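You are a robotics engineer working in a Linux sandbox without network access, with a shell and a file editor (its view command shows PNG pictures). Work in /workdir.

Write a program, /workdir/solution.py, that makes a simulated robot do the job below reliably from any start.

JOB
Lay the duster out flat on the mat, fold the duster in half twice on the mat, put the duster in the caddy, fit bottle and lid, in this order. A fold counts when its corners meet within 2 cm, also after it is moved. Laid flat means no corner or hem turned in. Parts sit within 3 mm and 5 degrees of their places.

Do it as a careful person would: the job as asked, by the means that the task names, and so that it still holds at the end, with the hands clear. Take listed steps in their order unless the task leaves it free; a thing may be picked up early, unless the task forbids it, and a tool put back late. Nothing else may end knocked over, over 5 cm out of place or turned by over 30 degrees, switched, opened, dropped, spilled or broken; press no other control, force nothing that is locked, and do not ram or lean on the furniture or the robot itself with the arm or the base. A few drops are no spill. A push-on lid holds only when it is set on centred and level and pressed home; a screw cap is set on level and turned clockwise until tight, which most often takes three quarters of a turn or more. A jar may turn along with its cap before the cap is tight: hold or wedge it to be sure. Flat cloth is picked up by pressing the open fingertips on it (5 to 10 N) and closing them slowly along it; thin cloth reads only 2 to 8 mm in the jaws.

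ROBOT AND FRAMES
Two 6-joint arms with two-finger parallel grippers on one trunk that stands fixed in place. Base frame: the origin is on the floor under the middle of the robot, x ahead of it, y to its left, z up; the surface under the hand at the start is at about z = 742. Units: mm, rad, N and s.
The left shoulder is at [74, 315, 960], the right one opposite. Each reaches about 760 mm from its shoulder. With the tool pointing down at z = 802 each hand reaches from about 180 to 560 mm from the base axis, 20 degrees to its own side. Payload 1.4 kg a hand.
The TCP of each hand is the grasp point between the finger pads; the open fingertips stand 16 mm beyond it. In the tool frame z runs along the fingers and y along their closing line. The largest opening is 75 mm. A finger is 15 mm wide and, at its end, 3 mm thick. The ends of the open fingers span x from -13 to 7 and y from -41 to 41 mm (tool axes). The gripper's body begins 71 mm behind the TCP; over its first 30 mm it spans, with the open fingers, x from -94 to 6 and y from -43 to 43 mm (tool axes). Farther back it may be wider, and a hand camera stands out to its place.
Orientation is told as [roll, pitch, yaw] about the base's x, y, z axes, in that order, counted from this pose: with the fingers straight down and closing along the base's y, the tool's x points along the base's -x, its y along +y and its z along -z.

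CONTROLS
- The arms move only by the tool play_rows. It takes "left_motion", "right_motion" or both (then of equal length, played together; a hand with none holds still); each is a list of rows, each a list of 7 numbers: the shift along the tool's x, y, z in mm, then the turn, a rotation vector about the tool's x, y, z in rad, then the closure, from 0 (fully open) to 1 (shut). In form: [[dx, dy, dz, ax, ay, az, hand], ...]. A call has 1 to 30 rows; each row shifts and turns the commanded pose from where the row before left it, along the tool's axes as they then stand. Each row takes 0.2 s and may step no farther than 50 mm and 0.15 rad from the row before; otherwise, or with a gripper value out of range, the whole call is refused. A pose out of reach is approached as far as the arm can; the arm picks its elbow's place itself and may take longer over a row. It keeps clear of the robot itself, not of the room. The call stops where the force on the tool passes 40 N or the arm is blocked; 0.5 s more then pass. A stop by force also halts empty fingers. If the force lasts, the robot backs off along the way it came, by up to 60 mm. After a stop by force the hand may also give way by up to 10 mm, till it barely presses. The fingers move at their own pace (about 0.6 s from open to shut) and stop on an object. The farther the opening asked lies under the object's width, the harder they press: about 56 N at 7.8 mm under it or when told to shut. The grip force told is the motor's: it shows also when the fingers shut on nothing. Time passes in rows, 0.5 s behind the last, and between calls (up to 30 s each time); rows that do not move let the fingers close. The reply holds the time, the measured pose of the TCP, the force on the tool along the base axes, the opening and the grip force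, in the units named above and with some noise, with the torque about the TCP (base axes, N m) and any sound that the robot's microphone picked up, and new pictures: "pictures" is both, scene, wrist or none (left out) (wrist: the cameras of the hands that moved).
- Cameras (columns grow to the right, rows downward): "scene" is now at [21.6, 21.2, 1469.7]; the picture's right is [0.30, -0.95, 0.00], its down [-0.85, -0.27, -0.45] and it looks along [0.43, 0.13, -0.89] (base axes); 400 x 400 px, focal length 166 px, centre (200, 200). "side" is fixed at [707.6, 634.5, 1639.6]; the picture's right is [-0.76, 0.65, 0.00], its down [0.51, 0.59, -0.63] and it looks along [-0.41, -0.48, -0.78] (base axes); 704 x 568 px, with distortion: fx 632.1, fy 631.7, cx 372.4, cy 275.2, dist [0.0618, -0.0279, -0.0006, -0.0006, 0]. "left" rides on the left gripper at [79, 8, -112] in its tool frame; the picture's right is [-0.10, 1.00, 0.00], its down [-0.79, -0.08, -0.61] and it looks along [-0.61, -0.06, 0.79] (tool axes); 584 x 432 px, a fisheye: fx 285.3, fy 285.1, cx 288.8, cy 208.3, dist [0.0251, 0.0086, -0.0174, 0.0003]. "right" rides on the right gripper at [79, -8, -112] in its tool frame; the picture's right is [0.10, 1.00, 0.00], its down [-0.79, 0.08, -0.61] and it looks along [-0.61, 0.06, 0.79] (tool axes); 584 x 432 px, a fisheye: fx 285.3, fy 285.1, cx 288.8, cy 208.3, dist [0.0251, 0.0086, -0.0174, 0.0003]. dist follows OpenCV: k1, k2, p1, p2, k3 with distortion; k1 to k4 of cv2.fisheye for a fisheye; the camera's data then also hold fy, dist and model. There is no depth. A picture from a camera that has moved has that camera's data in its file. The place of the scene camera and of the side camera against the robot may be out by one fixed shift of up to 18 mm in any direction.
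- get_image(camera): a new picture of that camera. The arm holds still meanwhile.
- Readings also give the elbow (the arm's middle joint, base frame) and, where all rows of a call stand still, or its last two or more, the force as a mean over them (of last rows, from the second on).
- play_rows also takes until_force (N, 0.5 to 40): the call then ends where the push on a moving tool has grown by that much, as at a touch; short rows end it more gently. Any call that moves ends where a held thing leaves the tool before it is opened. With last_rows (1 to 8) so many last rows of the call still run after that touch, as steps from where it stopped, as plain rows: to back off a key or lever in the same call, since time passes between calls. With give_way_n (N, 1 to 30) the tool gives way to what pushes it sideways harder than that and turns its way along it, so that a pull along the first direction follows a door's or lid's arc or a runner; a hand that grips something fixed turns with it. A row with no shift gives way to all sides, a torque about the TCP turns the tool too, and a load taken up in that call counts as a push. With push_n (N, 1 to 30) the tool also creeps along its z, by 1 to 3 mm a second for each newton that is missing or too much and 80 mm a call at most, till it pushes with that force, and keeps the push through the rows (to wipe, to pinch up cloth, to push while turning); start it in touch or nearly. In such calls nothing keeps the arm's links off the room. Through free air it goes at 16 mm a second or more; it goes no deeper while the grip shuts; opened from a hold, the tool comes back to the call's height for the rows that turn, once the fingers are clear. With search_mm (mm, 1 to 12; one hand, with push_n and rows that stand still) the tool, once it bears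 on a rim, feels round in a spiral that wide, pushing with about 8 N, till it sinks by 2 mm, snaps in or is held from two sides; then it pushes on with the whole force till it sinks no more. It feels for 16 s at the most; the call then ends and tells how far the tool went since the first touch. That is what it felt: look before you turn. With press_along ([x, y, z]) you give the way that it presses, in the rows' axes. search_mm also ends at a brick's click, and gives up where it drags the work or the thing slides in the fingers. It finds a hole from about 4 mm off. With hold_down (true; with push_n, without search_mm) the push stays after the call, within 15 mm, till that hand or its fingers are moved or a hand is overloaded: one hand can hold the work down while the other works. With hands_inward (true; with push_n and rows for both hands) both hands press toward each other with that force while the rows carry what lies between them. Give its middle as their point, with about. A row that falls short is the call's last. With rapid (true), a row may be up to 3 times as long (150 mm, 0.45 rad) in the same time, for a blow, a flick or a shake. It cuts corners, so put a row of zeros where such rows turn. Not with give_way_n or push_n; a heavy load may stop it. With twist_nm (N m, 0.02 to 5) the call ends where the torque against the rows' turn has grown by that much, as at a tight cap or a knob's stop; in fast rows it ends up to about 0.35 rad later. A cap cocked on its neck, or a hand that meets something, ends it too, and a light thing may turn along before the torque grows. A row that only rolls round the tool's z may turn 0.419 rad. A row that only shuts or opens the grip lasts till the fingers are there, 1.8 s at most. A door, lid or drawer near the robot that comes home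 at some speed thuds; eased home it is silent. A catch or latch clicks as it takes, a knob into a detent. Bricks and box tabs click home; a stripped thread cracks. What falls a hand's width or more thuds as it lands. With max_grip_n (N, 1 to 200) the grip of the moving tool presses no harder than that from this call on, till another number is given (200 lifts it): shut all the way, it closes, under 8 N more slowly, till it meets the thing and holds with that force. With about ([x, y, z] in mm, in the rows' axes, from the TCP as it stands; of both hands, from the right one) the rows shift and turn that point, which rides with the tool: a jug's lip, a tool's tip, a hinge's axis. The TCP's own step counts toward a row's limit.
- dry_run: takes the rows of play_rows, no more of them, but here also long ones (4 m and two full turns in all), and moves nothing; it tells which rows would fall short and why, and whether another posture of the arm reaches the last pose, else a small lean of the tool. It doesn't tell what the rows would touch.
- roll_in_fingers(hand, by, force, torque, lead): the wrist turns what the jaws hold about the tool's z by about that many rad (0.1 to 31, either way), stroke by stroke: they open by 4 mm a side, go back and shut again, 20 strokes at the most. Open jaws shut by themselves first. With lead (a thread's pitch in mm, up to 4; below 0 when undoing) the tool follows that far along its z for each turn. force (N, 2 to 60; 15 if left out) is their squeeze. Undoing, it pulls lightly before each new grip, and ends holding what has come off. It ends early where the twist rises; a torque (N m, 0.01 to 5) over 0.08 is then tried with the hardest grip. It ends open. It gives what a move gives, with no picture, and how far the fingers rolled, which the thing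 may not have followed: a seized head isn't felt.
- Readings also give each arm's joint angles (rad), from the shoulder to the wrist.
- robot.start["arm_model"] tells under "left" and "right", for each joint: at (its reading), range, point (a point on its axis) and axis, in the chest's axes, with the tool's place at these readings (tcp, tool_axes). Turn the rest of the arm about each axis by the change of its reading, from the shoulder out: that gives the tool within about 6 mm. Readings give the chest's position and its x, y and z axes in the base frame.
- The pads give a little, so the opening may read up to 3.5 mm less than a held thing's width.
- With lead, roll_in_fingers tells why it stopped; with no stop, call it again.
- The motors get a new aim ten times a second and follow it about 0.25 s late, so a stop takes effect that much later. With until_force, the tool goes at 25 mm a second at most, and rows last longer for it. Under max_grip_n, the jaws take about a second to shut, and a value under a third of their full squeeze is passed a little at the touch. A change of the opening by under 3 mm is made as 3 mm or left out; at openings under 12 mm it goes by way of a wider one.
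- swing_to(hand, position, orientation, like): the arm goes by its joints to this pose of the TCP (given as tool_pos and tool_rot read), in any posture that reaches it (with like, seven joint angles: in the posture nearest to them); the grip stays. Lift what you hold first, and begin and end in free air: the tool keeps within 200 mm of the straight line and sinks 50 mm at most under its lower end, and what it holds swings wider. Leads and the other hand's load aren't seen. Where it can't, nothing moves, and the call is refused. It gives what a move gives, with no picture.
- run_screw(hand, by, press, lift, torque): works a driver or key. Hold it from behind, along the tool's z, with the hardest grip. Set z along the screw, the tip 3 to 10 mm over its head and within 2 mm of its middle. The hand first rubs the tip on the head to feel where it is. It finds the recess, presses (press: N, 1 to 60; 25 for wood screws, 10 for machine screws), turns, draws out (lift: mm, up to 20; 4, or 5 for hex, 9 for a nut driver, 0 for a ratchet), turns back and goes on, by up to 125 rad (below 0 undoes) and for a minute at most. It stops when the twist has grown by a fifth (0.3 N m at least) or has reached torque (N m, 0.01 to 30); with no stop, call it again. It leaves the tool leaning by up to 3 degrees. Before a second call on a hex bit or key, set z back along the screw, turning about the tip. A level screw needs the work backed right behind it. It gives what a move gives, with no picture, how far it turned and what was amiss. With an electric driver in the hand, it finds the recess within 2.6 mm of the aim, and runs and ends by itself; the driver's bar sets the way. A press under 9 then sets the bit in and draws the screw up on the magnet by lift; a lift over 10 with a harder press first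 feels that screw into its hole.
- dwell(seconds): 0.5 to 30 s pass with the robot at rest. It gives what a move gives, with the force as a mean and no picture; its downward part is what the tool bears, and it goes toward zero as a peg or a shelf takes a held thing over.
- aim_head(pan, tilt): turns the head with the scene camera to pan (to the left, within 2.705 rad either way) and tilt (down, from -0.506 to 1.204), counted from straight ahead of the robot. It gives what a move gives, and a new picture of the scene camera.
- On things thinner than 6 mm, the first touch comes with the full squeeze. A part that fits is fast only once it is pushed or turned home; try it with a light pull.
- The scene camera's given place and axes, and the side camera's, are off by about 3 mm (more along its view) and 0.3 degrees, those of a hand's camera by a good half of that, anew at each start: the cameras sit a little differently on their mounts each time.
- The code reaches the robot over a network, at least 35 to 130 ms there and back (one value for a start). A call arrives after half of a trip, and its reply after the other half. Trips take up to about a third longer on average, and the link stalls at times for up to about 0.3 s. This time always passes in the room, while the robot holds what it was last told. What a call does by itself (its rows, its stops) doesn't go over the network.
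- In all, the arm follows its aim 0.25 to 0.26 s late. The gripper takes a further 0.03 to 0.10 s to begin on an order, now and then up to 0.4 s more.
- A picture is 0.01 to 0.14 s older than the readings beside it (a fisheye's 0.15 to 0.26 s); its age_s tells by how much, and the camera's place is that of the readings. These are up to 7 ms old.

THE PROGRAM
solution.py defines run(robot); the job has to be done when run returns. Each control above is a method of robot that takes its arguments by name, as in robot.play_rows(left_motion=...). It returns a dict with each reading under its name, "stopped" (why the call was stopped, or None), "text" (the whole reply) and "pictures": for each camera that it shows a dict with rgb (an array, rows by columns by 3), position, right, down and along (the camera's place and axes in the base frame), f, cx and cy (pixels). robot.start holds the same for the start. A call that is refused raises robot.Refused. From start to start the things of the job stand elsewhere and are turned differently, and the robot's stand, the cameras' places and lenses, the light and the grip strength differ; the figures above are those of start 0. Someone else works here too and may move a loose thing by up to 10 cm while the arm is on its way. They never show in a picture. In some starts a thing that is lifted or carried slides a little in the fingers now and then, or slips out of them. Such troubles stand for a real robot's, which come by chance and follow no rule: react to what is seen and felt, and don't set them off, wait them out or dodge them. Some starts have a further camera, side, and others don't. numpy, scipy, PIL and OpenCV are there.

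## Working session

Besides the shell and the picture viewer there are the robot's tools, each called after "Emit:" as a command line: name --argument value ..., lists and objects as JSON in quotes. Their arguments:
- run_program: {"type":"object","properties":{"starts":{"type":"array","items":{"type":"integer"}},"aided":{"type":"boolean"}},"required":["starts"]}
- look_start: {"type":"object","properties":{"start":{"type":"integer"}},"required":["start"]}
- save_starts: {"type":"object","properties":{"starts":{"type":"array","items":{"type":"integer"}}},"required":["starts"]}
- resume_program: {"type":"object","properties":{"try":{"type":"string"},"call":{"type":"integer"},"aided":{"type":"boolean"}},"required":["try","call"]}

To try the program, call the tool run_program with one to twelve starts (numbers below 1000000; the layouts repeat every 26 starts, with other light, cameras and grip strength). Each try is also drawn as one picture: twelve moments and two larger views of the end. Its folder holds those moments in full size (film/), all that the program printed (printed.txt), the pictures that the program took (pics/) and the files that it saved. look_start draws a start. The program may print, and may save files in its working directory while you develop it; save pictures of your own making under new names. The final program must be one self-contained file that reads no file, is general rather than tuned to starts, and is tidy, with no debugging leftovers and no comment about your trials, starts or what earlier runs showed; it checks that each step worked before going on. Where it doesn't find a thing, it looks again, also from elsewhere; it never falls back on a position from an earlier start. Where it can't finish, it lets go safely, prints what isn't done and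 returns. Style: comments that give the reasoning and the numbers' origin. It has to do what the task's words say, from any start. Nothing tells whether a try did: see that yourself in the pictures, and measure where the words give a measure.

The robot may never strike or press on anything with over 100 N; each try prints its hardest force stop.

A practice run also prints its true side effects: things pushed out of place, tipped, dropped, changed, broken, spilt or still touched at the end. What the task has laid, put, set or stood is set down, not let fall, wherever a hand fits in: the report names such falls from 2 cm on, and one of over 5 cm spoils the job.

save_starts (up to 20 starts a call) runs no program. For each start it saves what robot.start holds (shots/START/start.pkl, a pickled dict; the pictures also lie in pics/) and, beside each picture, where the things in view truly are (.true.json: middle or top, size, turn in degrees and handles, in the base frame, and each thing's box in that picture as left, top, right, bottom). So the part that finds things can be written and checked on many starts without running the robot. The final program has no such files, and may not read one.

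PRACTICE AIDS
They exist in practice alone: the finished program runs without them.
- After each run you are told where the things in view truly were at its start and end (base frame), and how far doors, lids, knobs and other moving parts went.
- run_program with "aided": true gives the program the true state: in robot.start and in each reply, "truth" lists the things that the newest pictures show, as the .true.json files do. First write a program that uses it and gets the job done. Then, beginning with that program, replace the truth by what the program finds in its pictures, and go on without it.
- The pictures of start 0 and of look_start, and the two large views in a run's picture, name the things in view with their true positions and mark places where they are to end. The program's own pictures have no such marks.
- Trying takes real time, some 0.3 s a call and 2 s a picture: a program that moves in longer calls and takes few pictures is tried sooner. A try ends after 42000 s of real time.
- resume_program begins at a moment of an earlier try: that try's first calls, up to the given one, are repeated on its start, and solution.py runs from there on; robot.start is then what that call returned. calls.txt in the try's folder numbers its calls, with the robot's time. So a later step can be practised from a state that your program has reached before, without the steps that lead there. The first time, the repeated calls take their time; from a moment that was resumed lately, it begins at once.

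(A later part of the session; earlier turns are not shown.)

```bash
cd /workdir; ls; ls runs | tail -30
```

```text
build.sh
caldata.pkl
e1.py
e2.py
e3.py
e4.py
kin.py
ld.py
lib.py
mock.py
mont.py
mot0.py
pics
runs
shots
show_truth.py
solution.py
src
start0
t1.py
t10.py
t11.py
t12.py
t2.py
t3.py
t4.py
t5.py
t6.py
t7.py
t8.py
t9.py
v
vis.py
vw.py
vw2.py
004_start14
005_start3
005_start5
005_start8
006_start3
007_start3
008_start0
008_start1
008_start10
008_start11
008_start2
008_start3
008_start4
008_start5
008_start6
008_start7
008_start8
008_start9
009_start0
009_start1
009_start10
009_start11
009_start2
009_start3
009_start4
009_start5
009_start6
009_start7
009_start8
009_start9
```

```bash
cd /workdir; wc -l src/*; cat src/p6_cloth_work.py
```

```text
   66 src/dev.py
  195 src/p1_geometry.py
  162 src/p2_camera.py
  348 src/p3_arm.py
  120 src/p4_looking.py
  149 src/p5_cloth_sight.py
  341 src/p6_cloth_work.py
 1381 total


# ----------------------------------------------------------------------------
# Handling the duster
# ----------------------------------------------------------------------------

INSET = 19.0        # a corner is pinched this far in, so both fingertips stand on cloth
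BITE = 30.0         # opening for a pinch; it gathers a ridge half as high
PRESS = 6.0         # N; the task says 5 to 10
HELD = 0.3          # empty jaws read 0, one doubled layer about 1.6 mm
SPAN = DUSTER - INSET * np.sqrt(2)      # between the pinches of two neighbouring corners


def work_square(mat):
    """Where the duster is laid out: well on the mat, and as near both arms as that allows."""
    play = MAT_HALF - DUSTER / 2 - 15
    return Square(mat.place(np.clip(mat.local(np.array([410.0, 0.0])), -play, play)), mat.yaw, DUSTER / 2)


def survey(rig, hands, square, distance=420):
    """Looks at the duster where it should be, and again from elsewhere if part of it is hidden."""
    duster, views = None, []
    for _ in range(3):
        views += look_at(rig, hands, spread_over(square, MAT_Z), distance, unlike=views)
        try:
            duster = Duster(views[-len(hands):], rig.mat)
        except Failed:
            square, distance = rig.mat, 480
            continue
        if duster.unseen < 15 or len(hands) == 1:
            break
        square = Square(duster.centre, 0, np.abs(duster.border - duster.centre).max())
    if duster is None:
        raise Failed("the duster was not found on the mat")
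    return duster


def stances_at(rig, hand, tips, yaws):
    """Ways to set both fingertips down at this place, as (cost, stance), the best first.

    Far places need the hand swung forward, which works only when it faces away from its shoulder.
    `yaws` are the wanted ones, counted from that direction."""
    found, home = [], bearing(hand, tips)
    for yaw in sorted({*np.clip(yaws, -1.8, 1.8), *np.arange(-1.8, 1.81, 0.15)}):
        for pitch in sorted(np.arange(-0.4, 0.81, 0.05), key=abs):
            stance = Stance(tips, home + yaw, pitch)
            pose = stance.leant(hand, 0)
            if reaches(hand, *pose) and reaches(hand, *stance.moved(25 * UP).leant(hand, 0)):
                if rig.room_gap(balls(hand, inverse(hand, *pose)[0])) > 0:
                    found.append((np.abs(yaw - np.array(yaws)).min() + 0.8 * abs(pitch), stance))
                break
    return sorted(found, key=lambda f: f[0])


def pinch_stances(rig, hand, corner, inset=INSET):
    """The jaws close across the corner's diagonal; the hand may face along it either way."""
    tips = at(corner.tip[:2] - inset * corner.out, MAT_Z)
    yaw = wrap(heading(corner.out) - bearing(hand, tips))
    return stances_at(rig, hand, tips, [yaw - np.pi, yaw, yaw + np.pi])


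def holding(rig):
    return [hand for hand, arm in rig.arms.items() if arm.closure == 1 and HELD < arm.width < 20]


def find_again(view, corner):
    """The corner's tip as a close look shows it, or None if the duster is no longer there."""
    sighting, best = Sighting(view, corner.tip, 90), (np.inf, None)
    for other in sighting.corners:
        spot, miss = meeting((corner.eye, other.eye), (corner.tip, other.tip))
        level = view.on_plane(view.project(other.tip), corner.tip[2])[0]
        # Two looks from much the same side don't tell the height.
        crossed = norm(np.cross(unit(spot - corner.eye), unit(spot - other.eye))) > 0.35
        tip = spot if crossed and miss < 5 and MAT_Z - 4 < spot[2] < MAT_Z + 40 else level
        if other.out @ corner.out > 0.6 and norm(tip[:2] - corner.tip[:2]) < 20:
            best = min(best, (norm(tip - corner.tip), tip), key=lambda b: b[0])
    if best[1] is not None:
        return best[1]
    inner, outer = (sighting.cell(corner.tip[:2] + reach * corner.out) for reach in (-14, 25))
    return corner.tip if (sighting.cloth | sighting.hidden)[inner] and not sighting.cloth[outer] else None


def pinch(rig, grips, bite=BITE, force=PRESS):
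    """Pinches up the duster at {hand: (corner, stance)}, and tells which hands got hold of it.

    Someone may have moved it while the arm was on its way, so each hand looks again from close by."""
    for hand in grips:
        rig.arms[hand].closure = 1 - bite / OPENING
    rig.swing({hand: stance.moved(at(-12 * along(stance.yaw), 75)) for hand, (_, stance) in grips.items()}, still=3)
    spots = {}
    for hand, (corner, stance) in grips.items():
        tip = find_again(rig.look(hand), corner)
        if tip is None:
            return []
        spots[hand] = stance.moved(at(tip - corner.tip, 0))

    def over(height):
        return {hand: stance.moved(height * UP) for hand, stance in spots.items()}

    rig.line((over(40), 25), (over(12), 14), still=1)
    rig.settle(grips, tries=1)
    rig.line((over(2), 10))
    rig.press(grips, force)
    rig.grip(dict.fromkeys(grips, 0), rows=4, still=1)
    rig.line((over(12), 8), (over(35), 15))
    return [hand for hand in grips if hand in holding(rig)]


def let_go(rig, hands, bite=BITE, force=0.0):
    """Opens as far as the pinch closed, which smooths its ridge out again, and rises."""
    if force:
        rig.press(hands, force)
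    rig.grip(dict.fromkeys(hands, bite), rows=3, still=2)
    rig.line((rig.shifted(hands, 20 * UP), 10), (rig.shifted(hands, 110 * UP), 40))


def retreat(rig):
    """After a knock or a failed step: lets go, and gets both hands up and away."""
    for _ in range(3):
        try:
            rig.grip(dict.fromkeys(SIDE, 55), still=2)
            rig.follow({hand: [raised(hand, *arm.goal)] for hand, arm in rig.arms.items()})
            park(rig, SIDE)
            return
        except Failed as failure:
            print("while backing off:", failure)


def draw_out(rig, hand):
    """Lifts the duster by one hand and trails it across the mat, ending low and still holding it."""
    mat, side, stance = rig.mat, SIDE[hand], rig.arms[hand].stance
    near = max(mat.local(np.array([300.0, 0.0]))[0], -160)
    start, end = mat.place((near + 180, -185 * side)), mat.place((near, 185 * side))
    # The diagonal of 424 mm, less the inset, just clears the mat from this height.
    top = Stance(at(start, MAT_Z + 410), bearing(hand, start))
    middle = (stance.tips[:2] + mat.centre) / 2
    park(rig, [OTHER[hand]])
    rig.line(({hand: Stance(at(middle, 980), wrist_yaw(hand, middle, stance.yaw))}, 40), ({hand: top}, 40), still=2)
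    if hand in holding(rig):
        rig.line(({hand: Stance(at(end, MAT_Z + 50), wrist_yaw(hand, end, heading(start - end), 1.0))}, 30))


class Spreading:
    """The way in which both hands, from these stances, lift the duster, stretch it and lay it down."""

    TOP = MAT_Z + DUSTER + 25

    def __init__(self, rig, stances, body):
        self.rig, self.stances, self.work = rig, stances, work_square(rig.mat)
        left, right = stances["left"].tips[:2], stances["right"].tips[:2]
        self.width, self.middle = norm(left - right), (left + right) / 2
        self.twist = wrap(self.work.yaw + np.pi / 2 - heading(left - right))
        # The held hem is drawn away from the robot or toward it, whichever keeps the same
        # face up: turning the duster over would twist the corners in the jaws.
        self.way = 1 if cross2(unit(left - right), body - self.middle) > -25 else -1

    def yaw(self, hand, place, share=1.0):
        """The hand's yaw, counted from its bearing, when it has turned along with the duster."""
        stance = self.stances[hand]
        home = bearing(hand, stance.tips)
        return wrap(stance.yaw - home) + share * self.twist + home - bearing(hand, place)

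    def hold(self, middle, z, width, share=1.0):
        across = along(self.work.yaw + np.pi / 2 - (1 - share) * self.twist) * width / 2
        places = {hand: middle + side * across for hand, side in SIDE.items()}
        return {hand: Stance(at(p, z), bearing(hand, p) + np.clip(self.yaw(hand, p, share), -1.8, 1.8))
                for hand, p in places.items()}

    def middle_at(self, ahead, width):
        """The held hem's middle, so far along the way; a wide hold moves toward the mat's middle."""
        mat, play = self.rig.mat, max(MAT_HALF - 25 - width / 2, 0)
        x, y = mat.local(self.work.place((self.way * ahead, 0)))
        return mat.place((x, np.clip(y, -play, play)))

    def hang(self, width):
        return self.hold(self.middle_at(SPAN / 2 - DUSTER - 15, width), self.TOP, width)

    def lift(self):
        width = max(self.width - 12, min(self.width, 230))
        legs = [(self.hold(self.middle + (self.work.centre - self.middle) * share, z, width, share), 40)
                for share, z in ((0.15, 860), (0.5, 960), (0.85, 1030))]
        return legs + [(self.hang(width), 40)]

    def is_clear(self):
        return self.rig.path_clearance(straight(self.stances, self.lift())) > 0

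    def stretch(self):
        """Parts the hands until the soft arms stay behind their command, and tells the width."""
        arms = self.rig.arms
        width = norm(arms["left"].stance.tips - arms["right"].stance.tips)
        while width < DUSTER * np.sqrt(2) and len(holding(self.rig)) == 2:
            width += 22
            self.rig.line((self.hang(width), 11), still=1)
            reached = norm(arms["left"].tips() - arms["right"].tips())
            say('stretch', width, reached, arms['left'].force, arms['right'].force) #DEV
            if width - reached > 14:
                return reached - 3
        return width

    def run(self):
        rig = self.rig
        rig.line(*self.lift())
        width = self.stretch()
        side_view(rig) #DEV
        if len(holding(rig)) < 2:
            return
        ends = {}
        for hand, stance in self.hold(self.middle_at(SPAN / 2, width), MAT_Z + 4, width).items():
            found = stances_at(rig, hand, stance.tips, [self.yaw(hand, stance.tips)])
            ends[hand] = found[0][1] if found else stance
        back = at(-self.way * self.work.axes[0], 0)
        # The free hem meets the mat while the hands move on, so it trails instead of curling under.
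        rig.line((self.hang(width), 20), ({hand: s.moved(45 * back + 25 * UP) for hand, s in ends.items()}, 30),
                 ({hand: s.moved(8 * back + 6 * UP) for hand, s in ends.items()}, 15), (ends, 6), still=1)
        let_go(rig, SIDE, force=DEV['var'] % 2 * 2.5)


def best_pair(rig, duster, least):
    """Grips for both hands on what is most likely one hem, or None if no pair is worth `least`."""
    pairs = []
    for i, a in enumerate(duster.corners[:5]):
        for b in duster.corners[i + 1:9]:
            length = norm(a.tip - b.tip)
            worth = a.quality * (0.35 + 0.65 * ramp(b.quality, 0, 0.8))
            worth *= 0.3 + 0.7 * ramp(duster.bulge(a.tip, b.tip), 30, 12)
            worth *= 0.15 + 0.85 * ramp(length, 170, 270) * ramp(length, 335, 312)
            if worth > least and length > 185:
                pairs += [(worth, a, b), (worth, b, a)]
    known, best = {}, (least, None)
    for worth, *corners in sorted(pairs, key=lambda p: -p[0]):
        if worth <= best[0] or corners[0].tip[1] < corners[1].tip[1] - 110:
            continue
        for key in zip(SIDE, corners):
            if key not in known:
                known[key] = pinch_stances(rig, *key)[:8]
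        choices = [(a[0] + b[0], a[1], b[1]) for a in known["left", corners[0]] for b in known["right", corners[1]]]
        for cost, left, right in sorted(choices, key=lambda c: c[0])[:20]:
            spreading = Spreading(rig, {"left": left, "right": right}, duster.centre)
            value = worth * np.exp(-0.12 * cost - 0.1 * abs(spreading.twist))
            if value <= best[0]:
                break
            if rig.path_clearance({"left": [left.pose("left")], "right": [right.pose("right")]}) > 0 and spreading.is_clear():
                best = value, {"left": (corners[0], left), "right": (corners[1], right)}
                break
    say('pair', best[0], least) #DEV
    return best[1]


def best_first_grip(rig, duster):
    """One hand's grip on the likeliest corner; the hand on the mat's side trails it out more easily."""
    best = 0.0, None
    for corner in duster.corners[:6]:
        for hand in SIDE:
            for cost, stance in pinch_stances(rig, hand, corner)[:1]:
                value = corner.quality * np.exp(-0.25 * cost + SIDE[hand] * (rig.mat.centre[1] - 40) / 500)
                best = max(best, (value, {hand: (corner, stance)}), key=lambda b: b[0])
    return best[1]


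def best_second_grip(rig, hand, duster):
    """The free hand's grip on the trailed-out duster: the held corner's neighbour, if that shows."""
    held, best = rig.arms[OTHER[hand]].stance, (0.0, None)
    for corner in duster.corners[:8]:
        length = norm(corner.tip - held.tips)
        worth = corner.quality * (1 + 1.5 * ramp(length, 225, 260) * ramp(length, 320, 295))
        if length < 205 or worth <= best[0]:
            continue
        for cost, stance in pinch_stances(rig, hand, corner)[:6]:
            spreading = Spreading(rig, {hand: stance, OTHER[hand]: held}, duster.centre)
            if rig.path_clearance({hand: [stance.pose(hand)]}) > 0 and spreading.is_clear():
                best = max(best, (worth * np.exp(-0.15 * cost), {hand: (corner, stance)}), key=lambda b: b[0])
                break
    return best[1]


def spread_once(rig, duster, afresh):
    """One round of opening the duster out. Every round tends to free more of its hem and corners."""
    best = duster.corners[0].quality if duster.corners else 0
    grips = None if afresh else best_pair(rig, duster, max(best * (0.22 - 0.18 * ramp(duster.spread, 0.4, 0.8)), 0.02))
    if grips is None:
        grips = best_first_grip(rig, duster)
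        if grips is None:
            raise Failed("no corner of the duster is in reach")
        park(rig, [hand for hand in SIDE if hand not in grips])
    tell('grips', grips) #DEV
    hands = pinch(rig, grips)
    say('held', hands, [a.width for a in rig.arms.values()]) #DEV
    if len(hands) == 1:
        draw_out(rig, hands[0])
        free = OTHER[hands[0]]
        if hands[0] in holding(rig):
            duster = survey(rig, [free], Square(rig.mat.place((work_square(rig.mat).local(rig.mat.centre)[0] * -0.5, 70 * SIDE[free])), 0, 135), 370)
            grips = best_second_grip(rig, free, duster)
            tell('second', grips) #DEV
            if grips is not None:
                pinch(rig, grips)
        say('held', holding(rig), [a.width for a in rig.arms.values()]) #DEV
    if len(holding(rig)) == 2:
        Spreading(rig, {hand: arm.stance for hand, arm in rig.arms.items()}, duster.centre).run()
    for hand in holding(rig):
        # With one hand left on it, it is trailed out and set down rather than dropped.
        if rig.arms[hand].stance.tips[2] > MAT_Z + 60:
            draw_out(rig, hand)
        rig.line(({hand: rig.arms[hand].stance.raised_to(MAT_Z + 12)}, 20))
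        let_go(rig, [hand])


def flat_corners(duster, mat):
    """The four corners (near right, far right, far left, near left) if the duster lies flat, else None.

    A corner that is turned in leaves a blunt outline and short sides; a turned-in hem or a pleat, too little area."""
    if duster.spread < 0.955 or duster.unseen:
        return None
    corners = sorted(duster.corners[:4], key=lambda c: heading(mat.axes @ (c.tip[:2] - duster.centre)))
    if len(corners) < 4 or any(c.quality < 0.5 or mat.outside(c.tip) > 0 for c in corners):
        return None
    for a, b in zip(corners, corners[1:] + corners[:1]):
        if abs(norm(a.tip - b.tip) - DUSTER) > 12 or duster.bulge(a.tip, b.tip) > 10:
            return None
    return corners


def flatten(rig, rounds=14):
    """Opens the duster out until it lies flat on the mat, and returns its corners."""
    work, before = work_square(rig.mat), 0.0
    for _ in range(rounds):
        try:
            duster = survey(rig, SIDE, Square(work.centre, work.yaw, work.half + 20))
            corners = flat_corners(duster, rig.mat)
            say('ROUND', _, 'spread', duster.spread, 'true', truth('duster')['lies_open'] if truth('duster') else '', 'top', truth('duster')['top_z'] if truth('duster') else '', 'unseen', duster.unseen, [round(c.quality, 2) for c in duster.corners[:6]], corners is not None) #DEV
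            if corners is not None:
                return corners
            # A round that opened nothing would only repeat itself: two layers were pinched as one.
            afresh = duster.spread < min(before + 0.03, 0.62)
            before = 0.0 if afresh else duster.spread
            spread_once(rig, duster, afresh)
        except Failed as failure:
            print("while opening out the duster:", failure)
            say('FAILED', failure) #DEV
            retreat(rig)
    raise Failed("the duster does not lie flat")
```

```bash
cd /workdir; cat src/p1_geometry.py src/p2_camera.py
```

```text
import re

import cv2
import numpy as np
from scipy import ndimage
from scipy.optimize import least_squares
from scipy.spatial.transform import Rotation

# ----------------------------------------------------------------------------
# Geometry and kinematics (mm, rad)
# ----------------------------------------------------------------------------

MAT_Z = 742.0       # top of the mat, from the task
TABLE_Z = 740.0     # the mat is 2 mm thick
MAT_HALF = 210.0    # the mat is 420 mm square
TIP = 16.0          # the fingertips stand this far beyond the TCP
OPENING = 75.0
UP = np.array([0.0, 0.0, 1.0])
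FINGERS_DOWN = np.diag([-1.0, 1.0, -1.0])   # tool axes at roll = pitch = yaw = 0
SIDE = {"left": 1, "right": -1}
OTHER = {"left": "right", "right": "left"}

# Joint ranges of robot.start["arm_model"] (its third joint is locked and left
# out), less a margin for the friction lead that is added to every command.
JOINT_MIN = np.array([-2.50, -1.45, 0.10, -1.49, 0.10, -2.00])
JOINT_MAX = np.array([2.50, 2.00, 2.95, 1.49, 3.04, 2.00])


class Failed(Exception):
    """A step cannot be finished; the text says why."""


class Knocked(Failed):
    """The robot stopped a move because the arm met something."""


def turn(vector):
    return cv2.Rodrigues(np.array(vector, float))[0]


def turn_vector(matrix):
    return Rotation.from_matrix(matrix).as_rotvec()


def norm(v):
    return float(np.linalg.norm(v))


def unit(v):
    return np.asarray(v, float) / max(norm(v), 1e-9)


def heading(v):
    return float(np.arctan2(v[1], v[0]))


def along(angle):
    return np.array([np.cos(angle), np.sin(angle)])


def wrap(angle, period=2 * np.pi):
    return (angle + period / 2) % period - period / 2


def at(xy, z):
    return np.array([xy[0], xy[1], z], float)


def cross2(a, b):
    return a[..., 0] * b[..., 1] - a[..., 1] * b[..., 0]


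def arm_base(hand):
    """Where the first joint's upright axis passes the shoulder's height."""
    return np.array([60.0, 300.0 * SIDE[hand], 960.0])


def forward(hand, q):
    """TCP, tool axes, and a point and the axis of each joint.

    The link lengths are the distances between the axes in arm_model."""
    s = SIDE[hand]
    links = [((0, 0, 0), (0, 0, -s), q[0]),
             ((20, 0, 0), (0, 1, 0), q[1]),
             ((0, 0, 264), (0, 1, 0), q[2] - np.pi / 2),
             ((245, 0, 60), (0, 1, 0), q[3]),
             ((74, 0, 0), (0, 0, s), q[4] - np.pi / 2),
             ((0, 0, 0), (-s, 0, 0), q[5])]
    p, rot, points, axes = arm_base(hand), np.eye(3), [], []
    for offset, axis, angle in links:
        p = p + rot @ offset
        points.append(p)
        axes.append(rot @ axis)
        rot = rot @ turn(np.multiply(axis, angle))
    tool = rot @ np.array([[0, 0, 1], [0, 1, 0], [-1, 0, 0]])
    return p + rot @ (166.3, 0, -44), tool, np.array(points), np.array(axes)


def inverse(hand, p, rot):
    """Joint angles (elbow up) and the reach in mm that is left to spare."""
    s = SIDE[hand]
    wrist = p - 44 * rot[:, 0] - 166.3 * rot[:, 2] - arm_base(hand)
    azimuth = heading(wrist)
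    out = at(along(azimuth), 0)
    across = np.array([-out[1], out[0], 0.0])
    z = rot[:, 2]
    pitch = np.arctan2(-z[2], z @ out)
    r = np.hypot(*wrist[:2]) - 20 - 74 * np.cos(pitch)
    h = wrist[2] + 74 * np.sin(pitch)
    upper, fore, span = 264.0, np.hypot(245, 60), np.hypot(r, h)
    bend = np.arccos(np.clip((span**2 - upper**2 - fore**2) / (2 * upper * fore), -1, 1))
    shoulder = np.arctan2(r, h) - np.arctan2(fore * np.sin(bend), upper + fore * np.cos(bend))
    elbow = bend + np.arctan2(60, 245)
    x0 = -np.sin(pitch) * out - np.cos(pitch) * UP
    y0 = np.array([z[1] * x0[2] - z[2] * x0[1], z[2] * x0[0] - z[0] * x0[2], z[0] * x0[1] - z[1] * x0[0]])
    roll = np.arctan2(rot[:, 0] @ y0, rot[:, 0] @ x0)
    q = [-s * azimuth, shoulder, elbow, pitch - shoulder - elbow + np.pi / 2,
         np.pi / 2 + s * np.arcsin(np.clip(z @ across, -1, 1)), -s * roll]
    return np.array(q), upper + fore - span


def reaches(hand, p, rot, spare=14.0, margin=0.07):
    """The margins cover the few mm and degrees by which the true arm differs."""
    q, left = inverse(hand, p, rot)
    return left >= spare and np.all(q >= JOINT_MIN + margin) and np.all(q <= JOINT_MAX - margin)


# Balls that cover a hand, as x, y, z in the tool's axes and radius: from the task's
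# figures for the fingers, body and camera, and the pictures for the rest.
HAND_BALLS = np.array([(-8, 0, -22, 24), (-24, 0, -55, 38), (-44, 0, -88, 52), (-44, 52, -80, 26),
                       (-44, -52, -80, 26), (-44, 0, -135, 40), (35, 0, -118, 22), (84, 0, -116, 24)], float)


def balls(hand, q):
    """Balls that cover the hand, wrist and arm at these joint angles: x, y, z, radius."""
    p, rot, points, axes = forward(hand, q)
    shoulder, elbow, wrist, last = points[1:5]
    arm = [last, last + 62 * SIDE[hand] * axes[4]] + [*np.linspace(wrist, elbow, 5), (shoulder + elbow) / 2, shoulder]
    return np.vstack([np.c_[p + HAND_BALLS[:, :3] @ rot.T, HAND_BALLS[:, 3]], np.c_[arm, np.full(len(arm), 44.0)]])


def gap(a, b):
    """The least distance between two sets of balls."""
    return float((np.linalg.norm(a[:, None, :3] - b[:, :3], axis=2) - a[:, None, 3] - b[:, 3]).min())


def bearing(hand, p):
    return heading(np.asarray(p)[:2] - arm_base(hand)[:2])


def facing(yaw, pitch=0.0):
    """Fingers down, closing across the heading `yaw`, then swung forward by `pitch`.

    The hand's camera is at the back and looks along that heading."""
    return turn(yaw * UP) @ turn([0, -pitch, 0]) @ FINGERS_DOWN


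class Stance:
    """Where the middle of the fingertips is (x = -3, z = 16 in the tool) and how the hand faces."""

    def __init__(self, tips, yaw, pitch=0.0):
        self.tips, self.yaw, self.pitch = np.array(tips, float), float(yaw), float(pitch)

    def moved(self, shift):
        return Stance(self.tips + shift, self.yaw, self.pitch)

    def raised_to(self, z):
        return Stance(at(self.tips, z), self.yaw, self.pitch)

    def leant(self, hand, lean):
        rot = turn(at(lean * along(bearing(hand, self.tips) - np.pi / 2), 0)) @ facing(self.yaw, self.pitch)
        return self.tips - rot @ (-3, 0, TIP), rot

    def lean(self, hand):
        """How far the hand must swing away from its shoulder to get there; None if it cannot."""
        for high in np.arange(0, 1.75, 0.1):
            if reaches(hand, *self.leant(hand, high)):
                low = max(high - 0.1, 0)
                for _ in range(5 if high else 0):
                    middle = (low + high) / 2
                    low, high = (low, middle) if reaches(hand, *self.leant(hand, middle)) else (middle, high)
                return high
        return None

    def pose(self, hand):
        lean = self.lean(hand)
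        if lean is None:    # as near as the arm gets
            lean = max(np.arange(0, 1.55, 0.1), key=lambda a: inverse(hand, *self.leant(hand, a))[1])
        return self.leant(hand, lean)


def wrist_yaw(hand, tips, yaw, most=1.8):
    """The yaw nearest to `yaw` that the last joint allows at this place."""
    home = bearing(hand, tips)
    return home + float(np.clip(wrap(yaw - home), -most, most))


# ----------------------------------------------------------------------------
# Cameras and colours
# ----------------------------------------------------------------------------

class View:
    """One picture with its lens and its place."""

    def __init__(self, picture):
        self.rgb = np.asarray(picture["rgb"])
        self.p = np.array(picture["position"], float)
        axes = np.array([picture["right"], picture["down"], picture["along"]], float)
        self.rot = Rotation.from_matrix(axes.T).as_matrix()
        self.focal = np.array([picture["f"], picture.get("fy", picture["f"])], float)
        self.centre = np.array([picture["cx"], picture["cy"]], float) - 0.5   # pixel middles are whole numbers here
        self.fisheye = np.array(picture["dist"][:4]) if picture.get("model") == "fisheye" else None
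        self.smooth = cv2.GaussianBlur(self.rgb.astype(np.float32), (0, 0), 0.7)
        # Shares of red, green and blue don't depend on the light; the 20 calms the noise in the dark.
        self.share = self.smooth / (self.smooth.sum(2, keepdims=True) + 20)

    def _stretch(self, theta):
        return 1 + sum(k * theta ** (2 * i + 2) for i, k in enumerate(self.fisheye))

    def rays(self, uv):
        """Unit rays of pixels, in the camera's axes."""
        m = (np.reshape(uv, (-1, 2)) - self.centre) / self.focal
        radius = np.maximum(np.hypot(*m.T), 1e-9)
        theta = np.arctan(radius)
        if self.fisheye is not None:
            for _ in range(8):
                theta = radius / self._stretch(theta)
        return np.c_[m * (np.sin(theta) / radius)[:, None], np.cos(theta)]

    def project(self, points):
        c = (np.reshape(points, (-1, 3)) - self.p) @ self.rot
        radius = np.maximum(np.hypot(c[:, 0], c[:, 1]), 1e-9)
        theta = np.minimum(np.arctan2(radius, c[:, 2]), 1.4)
        out = np.tan(theta) if self.fisheye is None else theta * self._stretch(theta)
        return c[:, :2] * (out / radius)[:, None] * self.focal + self.centre

    def on_plane(self, uv, z):
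        d = self.rays(uv) @ self.rot.T
        return self.p + d * ((z - self.p[2]) / np.minimum(d[:, 2], -0.02))[:, None]

    def inside(self, uv, border=3):
        """In the frame and, for a fisheye, in its image circle (radius about 305 px)."""
        rows, cols = self.rgb.shape[:2]
        ok = np.all((uv >= border) & (uv <= np.array([cols, rows]) - 1 - border), axis=-1)
        return ok & (np.linalg.norm(uv - self.centre, axis=-1) < 300 - border)

    # The mat has about 0.3 more blue than red in its shares, the bluish-grey table under 0.08.
    def blue(self):
        r, g, b = np.moveaxis(self.share, 2, 0)
        return (b - r > 0.16) & (b - g > 0.07)

    def yellowness(self):
        """About 0.3 on the duster, 0 on anything grey, below 0 on the mat and the lid."""
        r, g, b = np.moveaxis(self.share, 2, 0)
        return np.minimum(r, g) - b - np.maximum(r - g - 0.1, 0)

    def yellow(self):
        return self.yellowness() > 0.11

    def red(self):
        r, g, b = np.moveaxis(self.share, 2, 0)
        return (r - g > 0.10) & (g - b < 0.06)

    def grey(self):
        return np.ptp(self.share, axis=2) < 0.12


def hand_camera(hand):
    """Place and axes of a hand's camera in its tool frame, as the task gives them."""
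    s = SIDE[hand]
    axes = np.array([[-0.10 * s, 1.0, 0.0], [-0.79, -0.08 * s, -0.61], [-0.61, -0.06 * s, 0.79]])
    return np.array([79.0, 8.0 * s, -112.0]), Rotation.from_matrix(axes.T).as_matrix()


def behind_gripper(uv, width):
    """Which pixels of a hand's picture its own gripper may hide (outline read off the pictures)."""
    across, v = np.abs(uv[..., 0] - 290), uv[..., 1]
    inner = width * 0.98   # the fingertips part by about 2 px for each mm of opening
    finger = (v > 155) & (across > 0.85 * inner - 8) & (across < inner + 14 + (v - 155) * (0.6 + width / 220))
    return finger | ((v > 285) & (across < 215))


def sample(image, uv):
    return ndimage.map_coordinates(image, [uv[..., 1], uv[..., 0]], order=1, mode="nearest")


def blobs(mask, least):
    """The connected parts of a mask with at least so many pixels, largest first."""
    count, labels, stats, _ = cv2.connectedComponentsWithStats(mask.astype(np.uint8))
    order = sorted(range(1, count), key=lambda i: -stats[i, cv2.CC_STAT_AREA])
    return [labels == i for i in order if stats[i, cv2.CC_STAT_AREA] >= least]


def outline(mask, step=2):
    """Points on the outer border of a mask, with their outward normals."""
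    contours, _ = cv2.findContours(mask.astype(np.uint8), cv2.RETR_EXTERNAL, cv2.CHAIN_APPROX_NONE)
    uv = np.vstack([c[::step, 0] for c in contours] + [np.zeros((0, 2))]).astype(float)
    soft = cv2.GaussianBlur(mask.astype(np.float32), (0, 0), 2.5)
    normal = -np.c_[sample(cv2.Sobel(soft, -1, 1, 0), uv), sample(cv2.Sobel(soft, -1, 0, 1), uv)]
    return uv, normal / (np.linalg.norm(normal, axis=1, keepdims=True) + 1e-9)


def sharpen_edge(image, uv, normal):
    """Moves border points along their normals to where `image` rises most."""
    steps = np.arange(-3.5, 4.6, 0.5)
    profile = sample(image, uv[:, None] + steps[:, None] * normal[:, None])
    rise = np.maximum(np.diff(profile, axis=1), 0) ** 2
    return uv + normal * ((rise @ (steps[1:] - 0.25)) / (rise.sum(1) + 1e-9))[:, None]


class Square:
    """A level square: the mat, the caddy's rim, the lid or the flat duster."""

    def __init__(self, centre, yaw, half):
        self.centre, self.yaw, self.half = np.array(centre[:2], float), float(yaw), float(half)
        self.axes = np.array([along(yaw), along(yaw + np.pi / 2)])

    def local(self, points):
        return (np.asarray(points)[..., :2] - self.centre) @ self.axes.T

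    def place(self, local):
        return self.centre + np.asarray(local, float) @ self.axes

    def outside(self, points):
        """How far points lie outside the nearest side (below 0 inside)."""
        return np.abs(self.local(points)).max(-1) - self.half

    def side_of(self, points):
        """0 to 3 for the side that each point lies at."""
        q = self.local(points)
        return np.where(np.abs(q[:, 0]) > np.abs(q[:, 1]), 2 * (q[:, 0] < 0), 1 + 2 * (q[:, 1] < 0))

    def corners(self):
        return self.place(self.half * np.array([[-1, -1], [1, -1], [1, 1], [-1, 1]]))


def mat_border(view):
    """Pixels where the blue mat meets the bare table, to a fraction of a pixel."""
    blue = cv2.morphologyEx(view.blue().astype(np.uint8), cv2.MORPH_OPEN, np.ones((3, 3)))
    parts = blobs(blue, 0.003 * blue.size)
    if not parts:
        return np.zeros((0, 2))
    uv, normal = outline(np.any(parts, axis=0), 2 if view.fisheye is not None else 1)
    beyond, within, red = uv + 4 * normal, uv - 4 * normal, view.smooth[..., 0]
    ok = view.inside(beyond) & (sample(view.grey().astype(np.float32), beyond) > 0.9)
    ok &= sample(red, beyond) > 1.35 * sample(red, within) + 5   # the table is lighter, the gripper darker
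    return sharpen_edge(0.6 * red + 0.4 * view.smooth[..., 1], uv[ok], normal[ok])


def border_misfit(square, z, rays, p, rot):
    """About how many radians each ray misses the square's nearest side by, and its point."""
    d = rays @ rot.T
    dive = np.minimum(d[:, 2], -0.05)
    length = (z - p[2]) / dive
    points = p + d * length[:, None]
    crossing = np.sum(d[:, :2] * square.axes[square.side_of(points) % 2], axis=1)
    return square.outside(points) / length * -dive / np.hypot(dive, crossing), points
```

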